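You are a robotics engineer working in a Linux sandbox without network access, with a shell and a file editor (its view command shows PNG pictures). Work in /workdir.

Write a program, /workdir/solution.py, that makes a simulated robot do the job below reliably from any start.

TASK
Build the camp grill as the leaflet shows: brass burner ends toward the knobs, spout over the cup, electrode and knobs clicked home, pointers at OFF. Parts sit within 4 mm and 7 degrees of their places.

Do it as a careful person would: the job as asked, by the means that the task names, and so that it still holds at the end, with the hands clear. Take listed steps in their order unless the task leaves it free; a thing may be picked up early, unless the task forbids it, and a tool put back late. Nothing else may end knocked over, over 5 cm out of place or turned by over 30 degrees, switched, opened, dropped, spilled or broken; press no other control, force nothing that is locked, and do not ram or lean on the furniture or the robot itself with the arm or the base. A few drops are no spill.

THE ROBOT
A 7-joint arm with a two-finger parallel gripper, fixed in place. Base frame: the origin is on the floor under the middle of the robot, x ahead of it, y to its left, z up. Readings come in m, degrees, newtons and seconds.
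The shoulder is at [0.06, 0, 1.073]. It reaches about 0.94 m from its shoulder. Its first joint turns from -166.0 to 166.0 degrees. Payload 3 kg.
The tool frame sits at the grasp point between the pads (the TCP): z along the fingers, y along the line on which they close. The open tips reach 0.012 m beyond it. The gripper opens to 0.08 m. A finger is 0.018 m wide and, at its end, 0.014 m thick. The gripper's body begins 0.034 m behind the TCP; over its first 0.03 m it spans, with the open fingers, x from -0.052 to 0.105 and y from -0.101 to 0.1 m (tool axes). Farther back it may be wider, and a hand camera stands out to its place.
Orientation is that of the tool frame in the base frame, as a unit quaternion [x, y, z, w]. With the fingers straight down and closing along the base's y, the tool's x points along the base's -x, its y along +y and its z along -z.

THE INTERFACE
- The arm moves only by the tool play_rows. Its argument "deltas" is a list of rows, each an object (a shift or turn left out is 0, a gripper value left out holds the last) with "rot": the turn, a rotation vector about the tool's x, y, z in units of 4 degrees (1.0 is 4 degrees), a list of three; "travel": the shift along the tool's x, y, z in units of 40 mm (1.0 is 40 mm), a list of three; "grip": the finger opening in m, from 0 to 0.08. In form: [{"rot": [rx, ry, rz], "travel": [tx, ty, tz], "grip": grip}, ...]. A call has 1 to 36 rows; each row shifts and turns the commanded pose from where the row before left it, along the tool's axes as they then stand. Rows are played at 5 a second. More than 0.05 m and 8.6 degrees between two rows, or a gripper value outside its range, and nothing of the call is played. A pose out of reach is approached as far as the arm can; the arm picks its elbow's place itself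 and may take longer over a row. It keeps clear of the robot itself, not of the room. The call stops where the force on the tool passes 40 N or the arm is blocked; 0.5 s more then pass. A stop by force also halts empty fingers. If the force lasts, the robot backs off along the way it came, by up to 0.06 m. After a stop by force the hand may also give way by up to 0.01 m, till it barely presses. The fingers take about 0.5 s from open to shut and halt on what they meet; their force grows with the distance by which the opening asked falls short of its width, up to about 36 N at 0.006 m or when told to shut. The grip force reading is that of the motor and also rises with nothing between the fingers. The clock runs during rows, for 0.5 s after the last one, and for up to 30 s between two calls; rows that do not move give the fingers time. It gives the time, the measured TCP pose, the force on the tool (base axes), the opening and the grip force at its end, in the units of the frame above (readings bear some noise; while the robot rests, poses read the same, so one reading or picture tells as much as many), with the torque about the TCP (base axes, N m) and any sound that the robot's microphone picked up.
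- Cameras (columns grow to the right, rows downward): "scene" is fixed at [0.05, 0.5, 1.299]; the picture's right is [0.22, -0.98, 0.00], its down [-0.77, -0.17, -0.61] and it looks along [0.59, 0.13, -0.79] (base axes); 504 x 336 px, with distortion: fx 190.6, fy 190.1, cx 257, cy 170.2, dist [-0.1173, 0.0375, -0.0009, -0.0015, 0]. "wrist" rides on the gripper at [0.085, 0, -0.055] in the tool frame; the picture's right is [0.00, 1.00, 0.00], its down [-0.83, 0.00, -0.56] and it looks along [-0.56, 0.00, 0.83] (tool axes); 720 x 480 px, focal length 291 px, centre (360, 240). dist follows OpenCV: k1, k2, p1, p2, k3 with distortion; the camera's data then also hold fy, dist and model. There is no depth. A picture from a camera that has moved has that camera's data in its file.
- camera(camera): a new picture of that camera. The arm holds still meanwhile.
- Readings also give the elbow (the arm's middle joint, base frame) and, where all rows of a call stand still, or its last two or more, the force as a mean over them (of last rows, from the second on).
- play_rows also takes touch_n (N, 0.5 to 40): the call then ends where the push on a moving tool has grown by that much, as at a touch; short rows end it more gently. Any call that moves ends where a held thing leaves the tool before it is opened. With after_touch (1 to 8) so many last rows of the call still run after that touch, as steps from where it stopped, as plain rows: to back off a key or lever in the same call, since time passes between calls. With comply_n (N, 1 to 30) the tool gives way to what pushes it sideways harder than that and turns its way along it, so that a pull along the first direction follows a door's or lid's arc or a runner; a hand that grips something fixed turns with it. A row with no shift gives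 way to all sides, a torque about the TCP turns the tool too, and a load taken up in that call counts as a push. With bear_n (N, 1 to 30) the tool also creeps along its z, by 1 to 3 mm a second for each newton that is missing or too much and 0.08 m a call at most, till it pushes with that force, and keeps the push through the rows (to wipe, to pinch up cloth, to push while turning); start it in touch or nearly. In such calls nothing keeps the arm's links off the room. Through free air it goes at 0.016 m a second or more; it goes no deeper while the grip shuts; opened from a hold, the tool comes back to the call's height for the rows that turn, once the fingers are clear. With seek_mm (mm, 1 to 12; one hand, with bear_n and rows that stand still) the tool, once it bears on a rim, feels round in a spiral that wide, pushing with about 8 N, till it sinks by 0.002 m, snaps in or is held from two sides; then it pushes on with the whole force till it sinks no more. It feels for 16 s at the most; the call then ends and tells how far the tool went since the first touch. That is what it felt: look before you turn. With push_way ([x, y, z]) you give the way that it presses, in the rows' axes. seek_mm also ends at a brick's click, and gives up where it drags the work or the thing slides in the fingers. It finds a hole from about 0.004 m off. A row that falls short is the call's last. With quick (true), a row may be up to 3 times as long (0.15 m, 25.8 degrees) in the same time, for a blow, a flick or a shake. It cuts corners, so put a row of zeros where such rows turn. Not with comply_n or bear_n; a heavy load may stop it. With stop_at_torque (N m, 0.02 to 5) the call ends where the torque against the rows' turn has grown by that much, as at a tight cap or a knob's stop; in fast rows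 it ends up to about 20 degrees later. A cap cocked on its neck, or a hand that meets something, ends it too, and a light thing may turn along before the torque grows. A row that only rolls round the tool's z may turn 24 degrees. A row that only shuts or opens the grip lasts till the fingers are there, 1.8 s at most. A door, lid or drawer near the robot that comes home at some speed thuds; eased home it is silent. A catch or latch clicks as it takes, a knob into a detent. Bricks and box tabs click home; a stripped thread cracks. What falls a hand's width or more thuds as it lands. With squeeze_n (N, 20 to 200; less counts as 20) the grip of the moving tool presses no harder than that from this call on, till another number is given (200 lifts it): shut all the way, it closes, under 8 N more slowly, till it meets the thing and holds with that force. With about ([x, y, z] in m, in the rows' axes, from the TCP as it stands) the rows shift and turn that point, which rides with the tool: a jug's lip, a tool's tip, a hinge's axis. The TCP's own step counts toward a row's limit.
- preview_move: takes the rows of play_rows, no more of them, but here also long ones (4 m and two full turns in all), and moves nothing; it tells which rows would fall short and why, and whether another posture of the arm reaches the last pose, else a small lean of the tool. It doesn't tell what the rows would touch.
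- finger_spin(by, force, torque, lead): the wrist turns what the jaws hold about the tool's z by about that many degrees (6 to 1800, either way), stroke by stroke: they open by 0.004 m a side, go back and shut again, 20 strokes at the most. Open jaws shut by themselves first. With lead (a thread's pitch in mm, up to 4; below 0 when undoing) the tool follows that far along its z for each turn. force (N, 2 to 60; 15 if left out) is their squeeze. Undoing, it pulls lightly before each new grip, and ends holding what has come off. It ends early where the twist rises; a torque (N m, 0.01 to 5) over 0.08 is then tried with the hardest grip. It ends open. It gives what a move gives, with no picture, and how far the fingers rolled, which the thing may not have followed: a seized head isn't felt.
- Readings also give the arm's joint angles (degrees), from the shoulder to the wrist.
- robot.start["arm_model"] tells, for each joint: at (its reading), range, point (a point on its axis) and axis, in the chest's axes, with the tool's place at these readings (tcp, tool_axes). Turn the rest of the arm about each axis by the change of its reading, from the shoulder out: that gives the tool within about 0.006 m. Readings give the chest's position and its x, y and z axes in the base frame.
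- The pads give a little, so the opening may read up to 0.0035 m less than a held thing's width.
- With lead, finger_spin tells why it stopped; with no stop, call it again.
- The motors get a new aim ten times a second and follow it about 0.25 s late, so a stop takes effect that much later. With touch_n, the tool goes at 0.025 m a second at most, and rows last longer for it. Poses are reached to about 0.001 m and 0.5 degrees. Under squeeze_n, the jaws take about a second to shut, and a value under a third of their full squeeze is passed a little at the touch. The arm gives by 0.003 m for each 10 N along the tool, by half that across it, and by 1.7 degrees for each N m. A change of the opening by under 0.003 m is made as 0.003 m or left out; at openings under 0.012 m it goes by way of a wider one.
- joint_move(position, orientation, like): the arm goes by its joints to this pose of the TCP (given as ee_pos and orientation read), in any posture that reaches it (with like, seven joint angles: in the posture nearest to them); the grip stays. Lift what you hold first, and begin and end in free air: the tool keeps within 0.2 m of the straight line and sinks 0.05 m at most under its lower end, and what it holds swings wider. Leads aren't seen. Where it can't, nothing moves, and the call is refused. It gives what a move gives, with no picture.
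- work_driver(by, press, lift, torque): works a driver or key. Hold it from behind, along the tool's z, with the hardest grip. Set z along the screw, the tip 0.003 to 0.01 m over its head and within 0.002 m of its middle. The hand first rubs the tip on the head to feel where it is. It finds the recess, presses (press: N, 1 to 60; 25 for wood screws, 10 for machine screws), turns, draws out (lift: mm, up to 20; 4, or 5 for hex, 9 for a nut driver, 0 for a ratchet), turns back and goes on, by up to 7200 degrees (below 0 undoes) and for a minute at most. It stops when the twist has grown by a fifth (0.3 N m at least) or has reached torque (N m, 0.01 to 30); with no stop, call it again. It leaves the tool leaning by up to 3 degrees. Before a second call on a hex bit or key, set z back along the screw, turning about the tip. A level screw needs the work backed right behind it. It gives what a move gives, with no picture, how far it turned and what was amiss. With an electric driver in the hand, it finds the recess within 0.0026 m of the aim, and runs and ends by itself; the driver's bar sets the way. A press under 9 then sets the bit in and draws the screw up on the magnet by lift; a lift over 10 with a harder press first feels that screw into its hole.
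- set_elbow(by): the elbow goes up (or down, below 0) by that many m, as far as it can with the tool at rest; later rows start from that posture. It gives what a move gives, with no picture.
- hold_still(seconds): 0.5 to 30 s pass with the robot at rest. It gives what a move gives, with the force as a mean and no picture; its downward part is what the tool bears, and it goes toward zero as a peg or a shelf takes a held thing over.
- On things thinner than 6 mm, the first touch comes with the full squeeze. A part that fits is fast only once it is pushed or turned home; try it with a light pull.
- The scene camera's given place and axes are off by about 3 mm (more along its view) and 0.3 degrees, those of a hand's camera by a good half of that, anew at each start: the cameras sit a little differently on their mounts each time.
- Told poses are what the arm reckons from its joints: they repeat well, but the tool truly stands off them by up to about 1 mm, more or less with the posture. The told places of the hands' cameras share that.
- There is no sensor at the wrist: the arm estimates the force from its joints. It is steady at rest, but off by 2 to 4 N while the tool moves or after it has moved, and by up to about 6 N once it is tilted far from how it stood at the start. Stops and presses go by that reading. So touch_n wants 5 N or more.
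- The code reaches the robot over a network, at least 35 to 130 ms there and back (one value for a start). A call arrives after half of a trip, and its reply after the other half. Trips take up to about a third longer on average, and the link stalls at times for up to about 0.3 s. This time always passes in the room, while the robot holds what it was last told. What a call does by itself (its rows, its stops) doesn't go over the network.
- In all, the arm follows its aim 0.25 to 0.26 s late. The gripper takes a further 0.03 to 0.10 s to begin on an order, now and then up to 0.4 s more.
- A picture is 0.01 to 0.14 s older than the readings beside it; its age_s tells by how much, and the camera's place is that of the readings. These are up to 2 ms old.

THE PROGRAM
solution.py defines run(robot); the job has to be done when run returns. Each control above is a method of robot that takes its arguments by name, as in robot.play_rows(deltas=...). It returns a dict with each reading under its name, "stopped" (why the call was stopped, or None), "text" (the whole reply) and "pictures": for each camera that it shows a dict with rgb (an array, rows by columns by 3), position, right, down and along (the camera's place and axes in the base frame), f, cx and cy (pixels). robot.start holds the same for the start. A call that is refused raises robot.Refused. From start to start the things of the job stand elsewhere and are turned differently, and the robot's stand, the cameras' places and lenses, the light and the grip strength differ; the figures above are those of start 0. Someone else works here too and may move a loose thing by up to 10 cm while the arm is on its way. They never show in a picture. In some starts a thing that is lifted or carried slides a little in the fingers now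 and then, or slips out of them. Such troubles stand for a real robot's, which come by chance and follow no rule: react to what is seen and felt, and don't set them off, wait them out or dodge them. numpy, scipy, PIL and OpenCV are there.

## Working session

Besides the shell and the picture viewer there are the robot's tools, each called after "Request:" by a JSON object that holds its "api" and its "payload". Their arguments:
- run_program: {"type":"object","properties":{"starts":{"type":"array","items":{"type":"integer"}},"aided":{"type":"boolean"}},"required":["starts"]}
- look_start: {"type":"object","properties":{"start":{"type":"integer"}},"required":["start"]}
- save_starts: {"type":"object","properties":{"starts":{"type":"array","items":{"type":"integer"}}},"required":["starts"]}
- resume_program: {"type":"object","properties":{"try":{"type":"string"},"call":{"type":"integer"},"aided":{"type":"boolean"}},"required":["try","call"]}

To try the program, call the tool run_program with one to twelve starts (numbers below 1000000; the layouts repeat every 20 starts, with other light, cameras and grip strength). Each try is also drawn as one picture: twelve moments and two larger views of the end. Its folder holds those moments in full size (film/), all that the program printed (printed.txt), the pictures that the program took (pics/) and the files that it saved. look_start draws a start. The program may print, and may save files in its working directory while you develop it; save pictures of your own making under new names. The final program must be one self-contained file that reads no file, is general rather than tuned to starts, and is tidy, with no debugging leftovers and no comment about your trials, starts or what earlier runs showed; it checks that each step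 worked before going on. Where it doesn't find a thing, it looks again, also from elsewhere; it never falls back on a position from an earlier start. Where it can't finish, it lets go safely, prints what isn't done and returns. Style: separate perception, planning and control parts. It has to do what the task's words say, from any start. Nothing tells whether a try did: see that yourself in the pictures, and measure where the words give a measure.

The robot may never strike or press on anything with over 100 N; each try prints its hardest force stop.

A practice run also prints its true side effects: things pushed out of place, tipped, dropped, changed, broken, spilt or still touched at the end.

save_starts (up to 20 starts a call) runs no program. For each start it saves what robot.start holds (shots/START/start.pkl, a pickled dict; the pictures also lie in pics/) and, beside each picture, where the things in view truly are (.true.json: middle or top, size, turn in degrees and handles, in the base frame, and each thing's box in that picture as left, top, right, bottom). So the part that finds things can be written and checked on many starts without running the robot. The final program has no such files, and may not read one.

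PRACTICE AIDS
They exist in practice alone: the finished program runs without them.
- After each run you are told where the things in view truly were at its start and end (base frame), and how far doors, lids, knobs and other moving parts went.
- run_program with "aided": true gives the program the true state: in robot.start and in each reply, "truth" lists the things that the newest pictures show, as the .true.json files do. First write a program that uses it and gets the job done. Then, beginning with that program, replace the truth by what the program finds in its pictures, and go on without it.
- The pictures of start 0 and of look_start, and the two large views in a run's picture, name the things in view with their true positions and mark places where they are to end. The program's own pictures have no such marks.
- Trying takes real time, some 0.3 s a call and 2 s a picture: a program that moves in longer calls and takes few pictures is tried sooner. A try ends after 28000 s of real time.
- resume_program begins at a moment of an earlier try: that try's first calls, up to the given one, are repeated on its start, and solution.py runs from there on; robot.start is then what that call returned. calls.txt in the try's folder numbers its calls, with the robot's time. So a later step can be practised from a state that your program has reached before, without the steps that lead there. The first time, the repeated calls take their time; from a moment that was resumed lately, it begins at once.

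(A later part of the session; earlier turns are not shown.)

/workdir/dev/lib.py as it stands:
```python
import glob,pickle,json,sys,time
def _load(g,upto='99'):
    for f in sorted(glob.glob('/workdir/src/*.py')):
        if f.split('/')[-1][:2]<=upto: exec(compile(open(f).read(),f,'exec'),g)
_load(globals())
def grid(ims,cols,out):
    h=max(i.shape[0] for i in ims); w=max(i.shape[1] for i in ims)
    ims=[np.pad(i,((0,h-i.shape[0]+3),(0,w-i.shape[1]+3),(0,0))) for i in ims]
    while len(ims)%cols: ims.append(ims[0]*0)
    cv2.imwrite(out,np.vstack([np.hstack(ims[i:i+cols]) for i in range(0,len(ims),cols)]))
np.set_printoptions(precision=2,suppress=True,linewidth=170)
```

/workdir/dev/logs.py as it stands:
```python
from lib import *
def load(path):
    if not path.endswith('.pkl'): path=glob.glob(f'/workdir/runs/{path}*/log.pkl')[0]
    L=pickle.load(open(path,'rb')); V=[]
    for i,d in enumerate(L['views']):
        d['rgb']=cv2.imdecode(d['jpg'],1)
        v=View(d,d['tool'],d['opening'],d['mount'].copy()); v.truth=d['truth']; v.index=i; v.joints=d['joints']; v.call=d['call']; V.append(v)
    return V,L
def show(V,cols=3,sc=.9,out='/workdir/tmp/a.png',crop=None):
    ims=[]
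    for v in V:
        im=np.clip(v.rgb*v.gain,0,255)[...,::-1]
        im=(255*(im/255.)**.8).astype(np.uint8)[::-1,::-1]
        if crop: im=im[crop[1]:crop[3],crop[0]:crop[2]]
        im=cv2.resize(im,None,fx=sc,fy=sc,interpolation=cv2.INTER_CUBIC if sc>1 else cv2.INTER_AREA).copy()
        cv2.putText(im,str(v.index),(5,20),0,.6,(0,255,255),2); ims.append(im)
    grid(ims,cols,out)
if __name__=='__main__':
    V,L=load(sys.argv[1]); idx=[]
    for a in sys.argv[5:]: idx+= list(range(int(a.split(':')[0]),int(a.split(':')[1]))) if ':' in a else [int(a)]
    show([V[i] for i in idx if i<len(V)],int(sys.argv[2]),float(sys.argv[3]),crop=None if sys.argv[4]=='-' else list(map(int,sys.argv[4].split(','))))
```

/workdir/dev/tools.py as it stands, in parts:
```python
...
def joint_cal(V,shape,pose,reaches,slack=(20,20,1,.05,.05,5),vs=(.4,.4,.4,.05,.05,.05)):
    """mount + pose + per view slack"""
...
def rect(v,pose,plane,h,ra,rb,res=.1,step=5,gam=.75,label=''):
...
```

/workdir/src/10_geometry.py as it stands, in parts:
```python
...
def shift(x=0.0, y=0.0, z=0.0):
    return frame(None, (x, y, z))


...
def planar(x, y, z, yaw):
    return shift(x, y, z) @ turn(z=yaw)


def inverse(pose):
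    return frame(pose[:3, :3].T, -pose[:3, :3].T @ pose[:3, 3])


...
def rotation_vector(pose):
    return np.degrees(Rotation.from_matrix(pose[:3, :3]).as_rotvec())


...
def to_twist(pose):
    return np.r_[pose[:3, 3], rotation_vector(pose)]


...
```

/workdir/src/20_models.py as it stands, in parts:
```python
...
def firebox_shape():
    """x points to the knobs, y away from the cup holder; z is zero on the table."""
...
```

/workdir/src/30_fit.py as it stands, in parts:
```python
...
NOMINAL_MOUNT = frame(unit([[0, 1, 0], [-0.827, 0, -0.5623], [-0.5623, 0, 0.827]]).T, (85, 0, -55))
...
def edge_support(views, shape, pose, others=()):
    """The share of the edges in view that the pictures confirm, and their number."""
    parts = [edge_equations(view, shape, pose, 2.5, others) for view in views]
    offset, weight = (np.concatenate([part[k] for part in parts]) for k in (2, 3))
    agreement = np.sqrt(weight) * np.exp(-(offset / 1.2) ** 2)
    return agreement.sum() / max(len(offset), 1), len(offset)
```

Request:
{"api": "run_program", "payload": {"starts": [2,6,9,12,13,15,17,18], "aided": true}}

```text
start 2: the program ran to its end; ended at 40 s after 31 calls; force stops 0; side effects: none; picture: runs/010_start2/film.png
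truly, at the start (base frame, m): camp grill firebox middle [0.364, 0.297, 0.781], turned -43.0 degrees; burner tube middle [0.515, -0.009, 0.752], turned -45.0 degrees; flame shield middle [0.594, 0.071, 0.753], turned -45.0 degrees; burner tube middle [0.551, 0.027, 0.752], turned -45.0 degrees; flame shield middle [0.643, 0.12, 0.753], turned -45.0 degrees; long wind guard middle [0.248, 0.644, 0.778], turned -44.0 degrees; short wind guard middle [0.694, 0.199, 0.778], turned -45.0 degrees; short wind guard middle [0.697, 0.145, 0.778], turned -45.0 degrees; small grease cup middle [0.118, 0.385, 0.762], turned -44.0 degrees; small cooking plate middle [0.063, 0.624, 0.761], turned -46.0 degrees; camp grill knob middle [-0.016, 0.515, 0.758], turned -44.0 degrees; camp grill knob middle [0.03, 0.471, 0.758], turned -44.0 degrees; white spark electrode middle [0.064, 0.412, 0.75], turned -147.0 degrees; camp grill plate tray middle [0.149, 0.543, 0.751], turned -44.0 degrees; camp grill leaflet middle [0.627, 0.523, 0.873], turned -50.0 degrees
truly, at the end (base frame, m): camp grill firebox middle [0.364, 0.297, 0.781], turned -43.0 degrees; burner tube middle [0.515, -0.009, 0.752], turned -45.0 degrees; flame shield middle [0.594, 0.071, 0.753], turned -45.0 degrees; burner tube middle [0.551, 0.027, 0.752], turned -45.0 degrees; flame shield middle [0.643, 0.12, 0.753], turned -45.0 degrees; long wind guard middle [0.248, 0.644, 0.778], turned -44.0 degrees; short wind guard middle [0.694, 0.199, 0.778], turned -45.0 degrees; short wind guard middle [0.697, 0.145, 0.778], turned -45.0 degrees; small grease cup middle [0.118, 0.385, 0.762], turned -44.0 degrees; small cooking plate middle [0.063, 0.624, 0.761], turned -46.0 degrees; camp grill knob middle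 [-0.016, 0.515, 0.758], turned -44.0 degrees; camp grill knob middle [0.03, 0.471, 0.758], turned -44.0 degrees; white spark electrode middle [0.064, 0.412, 0.75], turned -147.0 degrees; camp grill leaflet middle [0.627, 0.523, 0.873], turned -50.0 degrees; burner tray middle [0.608, 0.085, 0.751], turned -45.0 degrees; camp grill plate tray middle [0.149, 0.543, 0.751], turned -44.0 degrees

start 6: the program ran to its end; ended at 40 s after 31 calls; force stops 0; side effects: none; picture: runs/010_start6/film.png
truly, at the start (base frame, m): camp grill firebox middle [0.506, 0.351, 0.781], turned 134.0 degrees; burner tube middle [0.621, 0.027, 0.752], turned -45.0 degrees; flame shield middle [0.7, 0.106, 0.753], turned -45.0 degrees; burner tube middle [0.657, 0.063, 0.752], turned -45.0 degrees; flame shield middle [0.75, 0.155, 0.753], turned -45.0 degrees; long wind guard middle [0.359, 0.677, 0.778], turned -45.0 degrees; short wind guard middle [0.8, 0.235, 0.778], turned -45.0 degrees; short wind guard middle [0.803, 0.18, 0.778], turned -45.0 degrees; small grease cup middle [0.224, 0.419, 0.762], turned -45.0 degrees; small cooking plate middle [0.266, 0.584, 0.759], turned -45.0 degrees; camp grill knob middle [0.092, 0.552, 0.758], turned -45.0 degrees; camp grill knob middle [0.137, 0.506, 0.758], turned -45.0 degrees; white spark electrode middle [0.176, 0.467, 0.768], turned -45.0 degrees; camp grill plate tray middle [0.258, 0.576, 0.751], turned -45.0 degrees
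truly, at the end (base frame, m): camp grill firebox middle [0.506, 0.351, 0.781], turned 134.0 degrees; burner tube middle [0.621, 0.027, 0.752], turned -45.0 degrees; flame shield middle [0.7, 0.106, 0.753], turned -45.0 degrees; burner tube middle [0.657, 0.063, 0.752], turned -45.0 degrees; flame shield middle [0.75, 0.155, 0.753], turned -45.0 degrees; long wind guard middle [0.359, 0.677, 0.778], turned -45.0 degrees; short wind guard middle [0.8, 0.235, 0.778], turned -45.0 degrees; short wind guard middle [0.803, 0.18, 0.778], turned -45.0 degrees; small grease cup middle [0.224, 0.419, 0.762], turned -45.0 degrees; small cooking plate middle [0.266, 0.584, 0.759], turned -45.0 degrees; camp grill knob middle [0.092, 0.552, 0.758], turned -45.0 degrees; camp grill knob middle [0.137, 0.506, 0.758], turned -45.0 degrees; white spark electrode middle [0.176, 0.467, 0.768], turned -45.0 degrees; camp grill leaflet middle [0.681, 0.591, 0.873], turned -38.0 degrees; burner tray middle [0.714, 0.12, 0.751], turned -45.0 degrees; camp grill plate tray middle [0.258, 0.576, 0.751], turned -45.0 degrees

start 9: the program ran to its end; ended at 41 s after 31 calls; force stops 0; side effects: none; picture: runs/010_start9/film.png
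truly, at the start (base frame, m): camp grill firebox middle [0.391, 0.31, 0.781], turned 47.0 degrees; burner tube middle [0.55, 0.027, 0.752], turned -45.0 degrees; flame shield middle [0.629, 0.106, 0.753], turned -45.0 degrees; burner tube middle [0.586, 0.063, 0.752], turned -45.0 degrees; flame shield middle [0.679, 0.156, 0.753], turned -45.0 degrees; long wind guard middle [0.288, 0.677, 0.778], turned -44.0 degrees; short wind guard middle [0.73, 0.235, 0.778], turned -45.0 degrees; short wind guard middle [0.732, 0.18, 0.778], turned -45.0 degrees; small grease cup middle [0.159, 0.417, 0.762], turned -44.0 degrees; small cooking plate middle [0.145, 0.632, 0.76], turned 146.0 degrees; camp grill knob middle [0.024, 0.546, 0.758], turned -44.0 degrees; camp grill knob middle [0.07, 0.502, 0.758], turned -44.0 degrees; white spark electrode middle [0.095, 0.463, 0.75], turned 15.0 degrees; camp grill plate tray middle [0.19, 0.574, 0.751], turned -44.0 degrees
truly, at the end (base frame, m): camp grill firebox middle [0.391, 0.31, 0.781], turned 47.0 degrees; burner tube middle [0.55, 0.027, 0.752], turned -45.0 degrees; flame shield middle [0.629, 0.106, 0.753], turned -45.0 degrees; burner tube middle [0.586, 0.063, 0.752], turned -45.0 degrees; flame shield middle [0.679, 0.156, 0.753], turned -45.0 degrees; long wind guard middle [0.288, 0.677, 0.778], turned -44.0 degrees; short wind guard middle [0.73, 0.235, 0.778], turned -45.0 degrees; short wind guard middle [0.732, 0.18, 0.778], turned -45.0 degrees; small grease cup middle [0.159, 0.417, 0.762], turned -44.0 degrees; small cooking plate middle [0.145, 0.632, 0.76], turned 146.0 degrees; camp grill knob middle [0.024, 0.546, 0.758], turned -44.0 degrees; camp grill knob middle [0.07, 0.502, 0.758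], turned -44.0 degrees; white spark electrode middle [0.095, 0.463, 0.75], turned 15.0 degrees; burner tray middle [0.643, 0.12, 0.751], turned -45.0 degrees; camp grill leaflet middle [0.647, 0.57, 0.873], turned -48.0 degrees; camp grill plate tray middle [0.19, 0.574, 0.751], turned -44.0 degrees

start 12: the program ran to its end; ended at 39 s after 31 calls; force stops 0; side effects: none; picture: runs/010_start12/film.png
truly, at the start (base frame, m): camp grill firebox middle [0.314, 0.373, 0.781], turned -45.0 degrees; burner tube middle [0.444, 0.062, 0.752], turned -45.0 degrees; flame shield middle [0.523, 0.141, 0.753], turned -45.0 degrees; burner tube middle [0.48, 0.098, 0.752], turned -45.0 degrees; flame shield middle [0.573, 0.191, 0.753], turned -45.0 degrees; long wind guard middle [0.182, 0.712, 0.778], turned -45.0 degrees; short wind guard middle [0.624, 0.27, 0.778], turned -45.0 degrees; short wind guard middle [0.626, 0.216, 0.778], turned -45.0 degrees; small grease cup middle [0.047, 0.455, 0.762], turned -45.0 degrees; small cooking plate middle [0.089, 0.619, 0.759], turned -45.0 degrees; camp grill knob middle [-0.085, 0.587, 0.758], turned -45.0 degrees; camp grill knob middle [-0.021, 0.544, 0.758], turned 128.0 degrees; white spark electrode middle [-0.001, 0.503, 0.768], turned -45.0 degrees; camp grill leaflet middle [0.487, 0.644, 0.873], turned -41.0 degrees; camp grill plate tray middle [0.081, 0.612, 0.751], turned -45.0 degrees
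truly, at the end (base frame, m): camp grill firebox middle [0.314, 0.373, 0.781], turned -45.0 degrees; burner tube middle [0.444, 0.062, 0.752], turned -45.0 degrees; flame shield middle [0.523, 0.141, 0.753], turned -45.0 degrees; burner tube middle [0.48, 0.098, 0.752], turned -45.0 degrees; flame shield middle [0.573, 0.191, 0.753], turned -45.0 degrees; long wind guard middle [0.182, 0.712, 0.778], turned -45.0 degrees; short wind guard middle [0.624, 0.27, 0.778], turned -45.0 degrees; short wind guard middle [0.626, 0.216, 0.778], turned -45.0 degrees; small grease cup middle [0.047, 0.455, 0.762], turned -45.0 degrees; small cooking plate middle [0.089, 0.619, 0.759], turned -45.0 degrees; camp grill knob middle [-0.085, 0.587, 0.758], turned -45.0 degrees; camp grill knob middle [-0.021, 0.544, 0.758], turned 128.0 degrees; white spark electrode middle [-0.001, 0.503, 0.768], turned -45.0 degrees; camp grill leaflet middle [0.487, 0.644, 0.873], turned -41.0 degrees; burner tray middle [0.537, 0.156, 0.751], turned -45.0 degrees; camp grill plate tray middle [0.081, 0.612, 0.751], turned -45.0 degrees

start 13: the program ran to its end; ended at 40 s after 30 calls; force stops 0; side effects: none; picture: runs/010_start13/film.png
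truly, at the start (base frame, m): camp grill firebox middle [0.398, 0.333, 0.781], turned -134.0 degrees; burner tube middle [0.515, 0.062, 0.752], turned -45.0 degrees; flame shield middle [0.594, 0.141, 0.753], turned -45.0 degrees; burner tube middle [0.551, 0.098, 0.752], turned -45.0 degrees; flame shield middle [0.644, 0.191, 0.753], turned -45.0 degrees; long wind guard middle [0.253, 0.712, 0.778], turned -45.0 degrees; short wind guard middle [0.694, 0.27, 0.778], turned -45.0 degrees; short wind guard middle [0.697, 0.216, 0.778], turned -45.0 degrees; small grease cup middle [0.118, 0.455, 0.762], turned -45.0 degrees; small cooking plate middle [0.16, 0.619, 0.759], turned -45.0 degrees; camp grill knob middle [-0.014, 0.587, 0.758], turned -45.0 degrees; camp grill knob middle [0.031, 0.542, 0.758], turned -45.0 degrees; camp grill leaflet middle [0.685, 0.517, 0.873], turned -52.0 degrees
truly, at the end (base frame, m): camp grill firebox middle [0.398, 0.333, 0.781], turned -134.0 degrees; burner tube middle [0.515, 0.062, 0.752], turned -45.0 degrees; flame shield middle [0.594, 0.141, 0.753], turned -45.0 degrees; burner tube middle [0.551, 0.098, 0.752], turned -45.0 degrees; flame shield middle [0.644, 0.191, 0.753], turned -45.0 degrees; long wind guard middle [0.253, 0.712, 0.778], turned -45.0 degrees; short wind guard middle [0.694, 0.27, 0.778], turned -45.0 degrees; short wind guard middle [0.697, 0.216, 0.778], turned -45.0 degrees; small grease cup middle [0.118, 0.455, 0.762], turned -45.0 degrees; small cooking plate middle [0.16, 0.619, 0.759], turned -45.0 degrees; camp grill knob middle [-0.014, 0.587, 0.758], turned -45.0 degrees; camp grill knob middle [0.031, 0.542, 0.758], turned -45.0 degrees; white spark electrode middle [0.07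, 0.503, 0.768], turned -45.0 degrees; burner tray middle [0.608, 0.155, 0.751], turned -45.0 degrees; camp grill leaflet middle [0.685, 0.517, 0.873], turned -52.0 degrees; camp grill plate tray middle [0.152, 0.612, 0.751], turned -45.0 degrees

start 15: the program ran to its end; ended at 42 s after 31 calls; force stops 0; side effects: none; picture: runs/010_start15/film.png
truly, at the start (base frame, m): camp grill firebox middle [0.439, 0.434, 0.781], turned -44.0 degrees; burner tube middle [0.56, 0.13, 0.752], turned -45.0 degrees; flame shield middle [0.665, 0.212, 0.753], turned -45.0 degrees; burner tube middle [0.622, 0.169, 0.752], turned -45.0 degrees; flame shield middle [0.714, 0.262, 0.753], turned -45.0 degrees; long wind guard middle [0.323, 0.783, 0.778], turned -45.0 degrees; short wind guard middle [0.765, 0.341, 0.778], turned -45.0 degrees; short wind guard middle [0.767, 0.286, 0.778], turned -45.0 degrees; small grease cup middle [0.189, 0.525, 0.762], turned -45.0 degrees; small cooking plate middle [0.231, 0.69, 0.759], turned -45.0 degrees; camp grill knob middle [0.057, 0.658, 0.758], turned -45.0 degrees; camp grill knob middle [0.102, 0.612, 0.758], turned -45.0 degrees; white spark electrode middle [0.17, 0.58, 0.75], turned 58.0 degrees; camp grill plate tray middle [0.223, 0.682, 0.751], turned -45.0 degrees
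truly, at the end (base frame, m): camp grill firebox middle [0.439, 0.434, 0.781], turned -44.0 degrees; burner tube middle [0.56, 0.13, 0.752], turned -45.0 degrees; flame shield middle [0.665, 0.212, 0.753], turned -45.0 degrees; burner tube middle [0.622, 0.169, 0.752], turned -45.0 degrees; flame shield middle [0.714, 0.262, 0.753], turned -45.0 degrees; long wind guard middle [0.323, 0.783, 0.778], turned -45.0 degrees; short wind guard middle [0.765, 0.341, 0.778], turned -45.0 degrees; short wind guard middle [0.767, 0.286, 0.778], turned -45.0 degrees; small grease cup middle [0.189, 0.525, 0.762], turned -45.0 degrees; small cooking plate middle [0.231, 0.69, 0.759], turned -45.0 degrees; camp grill knob middle [0.057, 0.658, 0.758], turned -45.0 degrees; camp grill knob middle [0.102, 0.612, 0.758], turned -45.0 degrees; white spark electrode middle [0.17, 0.58, 0.75], turned 58.0 degrees; camp grill leaflet middle [0.758, 0.583, 0.873], turned -51.0 degrees; burner tray middle [0.679, 0.226, 0.751], turned -45.0 degrees; camp grill plate tray middle [0.223, 0.682, 0.751], turned -45.0 degrees

start 17: the program ran to its end; ended at 41 s after 31 calls; force stops 0; side effects: none; picture: runs/010_start17/film.png
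truly, at the start (base frame, m): camp grill firebox middle [0.338, 0.35, 0.781], turned -45.0 degrees; burner tube middle [0.479, 0.027, 0.752], turned -45.0 degrees; flame shield middle [0.559, 0.106, 0.753], turned -45.0 degrees; burner tube middle [0.515, 0.063, 0.752], turned -45.0 degrees; flame shield middle [0.608, 0.155, 0.753], turned -45.0 degrees; long wind guard middle [0.217, 0.677, 0.778], turned -45.0 degrees; short wind guard middle [0.659, 0.235, 0.778], turned -45.0 degrees; short wind guard middle [0.661, 0.18, 0.778], turned -45.0 degrees; small grease cup middle [0.083, 0.419, 0.762], turned -45.0 degrees; small cooking plate middle [0.125, 0.584, 0.759], turned -45.0 degrees; camp grill knob middle [-0.053, 0.566, 0.758], turned 100.0 degrees; camp grill knob middle [0.013, 0.508, 0.758], turned -24.0 degrees; white spark electrode middle [0.035, 0.467, 0.768], turned -45.0 degrees; camp grill leaflet middle [0.578, 0.552, 0.873], turned -43.0 degrees; camp grill plate tray middle [0.117, 0.576, 0.751], turned -45.0 degrees; burner tray middle [0.573, 0.12, 0.751], turned -45.0 degrees
truly, at the end (base frame, m): camp grill firebox middle [0.338, 0.35, 0.781], turned -45.0 degrees; burner tube middle [0.479, 0.027, 0.752], turned -45.0 degrees; flame shield middle [0.559, 0.106, 0.753], turned -45.0 degrees; burner tube middle [0.515, 0.063, 0.752], turned -45.0 degrees; flame shield middle [0.608, 0.155, 0.753], turned -45.0 degrees; long wind guard middle [0.217, 0.677, 0.778], turned -45.0 degrees; short wind guard middle [0.659, 0.235, 0.778], turned -45.0 degrees; short wind guard middle [0.661, 0.18, 0.778], turned -45.0 degrees; small grease cup middle [0.083, 0.419, 0.762], turned -45.0 degrees; small cooking plate middle [0.125,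 0.584, 0.759], turned -45.0 degrees; camp grill knob middle [-0.053, 0.566, 0.758], turned 100.0 degrees; camp grill knob middle [0.013, 0.508, 0.758], turned -24.0 degrees; white spark electrode middle [0.035, 0.467, 0.768], turned -45.0 degrees; camp grill leaflet middle [0.578, 0.552, 0.873], turned -43.0 degrees; camp grill plate tray middle [0.117, 0.576, 0.751], turned -45.0 degrees; burner tray middle [0.573, 0.12, 0.751], turned -45.0 degrees

start 18: the program ran to its end; ended at 37 s after 30 calls; force stops 0; side effects: none; picture: runs/010_start18/film.png
truly, at the start (base frame, m): camp grill firebox middle [0.453, 0.272, 0.781], turned -142.0 degrees; burner tube middle [0.585, -0.008, 0.752], turned -45.0 degrees; flame shield middle [0.665, 0.071, 0.753], turned -45.0 degrees; burner tube middle [0.622, 0.028, 0.752], turned -45.0 degrees; flame shield middle [0.714, 0.12, 0.753], turned -45.0 degrees; long wind guard middle [0.323, 0.641, 0.778], turned -45.0 degrees; short wind guard middle [0.765, 0.199, 0.778], turned -45.0 degrees; short wind guard middle [0.767, 0.145, 0.778], turned -45.0 degrees; small grease cup middle [0.189, 0.384, 0.762], turned -45.0 degrees; small cooking plate middle [0.231, 0.549, 0.759], turned -45.0 degrees; camp grill knob middle [0.057, 0.516, 0.758], turned -45.0 degrees; camp grill knob middle [0.102, 0.471, 0.758], turned -45.0 degrees; burner tray middle [0.679, 0.085, 0.751], turned -45.0 degrees
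truly, at the end (base frame, m): camp grill firebox middle [0.453, 0.272, 0.781], turned -142.0 degrees; burner tube middle [0.585, -0.008, 0.752], turned -45.0 degrees; flame shield middle [0.665, 0.071, 0.753], turned -45.0 degrees; burner tube middle [0.622, 0.028, 0.752], turned -45.0 degrees; flame shield middle [0.714, 0.12, 0.753], turned -45.0 degrees; long wind guard middle [0.323, 0.641, 0.778], turned -45.0 degrees; short wind guard middle [0.765, 0.199, 0.778], turned -45.0 degrees; short wind guard middle [0.767, 0.145, 0.778], turned -45.0 degrees; small grease cup middle [0.189, 0.384, 0.762], turned -45.0 degrees; small cooking plate middle [0.231, 0.549, 0.759], turned -45.0 degrees; camp grill knob middle [0.057, 0.516, 0.758], turned -45.0 degrees; camp grill knob middle [0.102, 0.471, 0.758], turned -45.0 degrees; white spark electrode middle [0.141, 0.432, 0.768], turned -45.0 degrees; burner tray middle [0.679, 0.085, 0.751], turned -45.0 degrees; camp grill leaflet middle [0.713, 0.521, 0.873], turned -55.0 degrees; camp grill plate tray middle [0.223, 0.541, 0.751], turned -45.0 degrees
```

```bash
cd /workdir; cat > tmp/cal.py <<'E'
import sys; sys.path.insert(0,'dev')
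from logs import *; import tools
def tpose(t):
    n=t['name']; c=np.array(t['centre'])*1e3; z=t['foot_top_z'][0]*1e3
    p=planar(c[0],c[1],z,t['yaw'])
    if 'firebox' in n: return p@shift(-27,19,0)
    if 'cooking' in n: return p@shift(0,8,0)
    return p
if __name__=='__main__':
  S=firebox_shape(); out={}; ims=[]
  for d in sorted(glob.glob('runs/009*')+glob.glob('runs/010*')):
    V,L=load(d+'/log.pkl'); m=NOMINAL_MOUNT.copy()
    for v in V: v.mount=m
    p0=tpose([t for t in V[-1].truth if 'firebox' in t['name']][0])
    W=[V[2]]+V[5:]
    p=tools.joint_cal(W,S,p0,(10,8,8,6,6),vs=(.1,.1,.1,.02,.02,.02))
    p=tools.joint_cal(W,S,p,(5,4,3,3,2,2,2),slack=(20,20,.3,.05,.05,5))
    print(d,m[:3,3],rotation_vector(inverse(NOMINAL_MOUNT)@m),to_twist(inverse(p0)@p),'%.2f'%edge_support(W,S,p)[0],np.std([to_twist(v.tool@inverse(v.told))[3:] for v in W]).round(3),np.std([v.tool[:3,3]-v.told[:3,3] for v in W],0))
    out[d]=(m,p)
    ims.append(tools.rect(V[7],V[7].tool,'x',9,(34,72),(-26,16),res=.125,label=d[-7:]))
  pickle.dump(out,open('tmp/cal.pkl','wb')); grid(ims,6,'tmp/a.png')
E
time python3 tmp/cal.py
```

```text
runs/009_start20 [ 86.63  -2.38 -55.29] [ 0.02 -0.02  0.18] [-0.19 -1.51 -0.13  0.09  0.07  0.47] 0.84 0.009 [0.1  0.13 0.23]
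runs/009_start23 [ 83.67   0.39 -55.13] [ 0.14 -0.    0.11] [ 1.35 -1.02  0.06  0.02 -0.08 -0.47] 0.83 0.015 [0.13 0.09 0.2 ]
runs/009_start24 [ 83.76  -0.04 -54.47] [-0.02 -0.06  0.05] [ 0.3  -0.54  0.11  0.11 -0.04  0.34] 0.89 0.018 [0.12 0.08 0.14]
runs/009_start27 [ 83.53   0.29 -54.14] [-0.02 -0.18  0.17] [ 0.29 -2.   -0.24 -0.06 -0.09 -0.3 ] 0.86 0.017 [0.19 0.12 0.23]
runs/010_start12 [ 83.81  -0.01 -55.55] [-0.12  0.22 -0.08] [-0.24 -1.42  0.1   0.01  0.02 -0.19] 0.87 0.011 [0.08 0.09 0.1 ]
runs/010_start13 [ 86.03  -1.59 -55.22] [ 0.05 -0.02 -0.22] [ 0.42 -1.57  0.02  0.02  0.02  0.47] 0.89 0.011 [0.09 0.09 0.15]
runs/010_start15 [ 86.58  -1.04 -53.56] [ 0.18 -0.15 -0.09] [ 0.06 -1.64 -0.48  0.07  0.08  0.04] 0.87 0.013 [0.04 0.09 0.12]
runs/010_start17 [ 87.91   1.45 -57.74] [ 0.06 -0.37 -0.03] [-0.14 -0.78 -0.3   0.23  0.02  0.09] 0.75 0.012 [0.08 0.08 0.18]
runs/010_start18 [ 83.38   1.08 -52.16] [0.02 0.01 0.2 ] [-0.06 -1.35  0.53  0.12  0.16  0.11] 0.89 0.019 [0.11 0.11 0.09]
runs/010_start2 [ 84.88  -1.65 -55.43] [ 0.04 -0.1  -0.03] [ 0.44 -0.94 -0.07  0.04 -0.02 -0.3 ] 0.78 0.012 [0.16 0.09 0.15]
runs/010_start6 [ 86.01   0.94 -55.25] [-0.02  0.07  0.12] [ 0.73 -0.82 -0.31  0.02  0.06 -0.42] 0.86 0.014 [0.05 0.06 0.12]
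runs/010_start9 [ 85.89   0.73 -57.93] [-0.08  0.13  0.2 ] [ 0.04 -1.42  0.13  0.06  0.13 -0.33] 0.86 0.011 [0.06 0.07 0.1 ]
real	0m6.703s
user	0m12.470s
sys	0m0.096s
```

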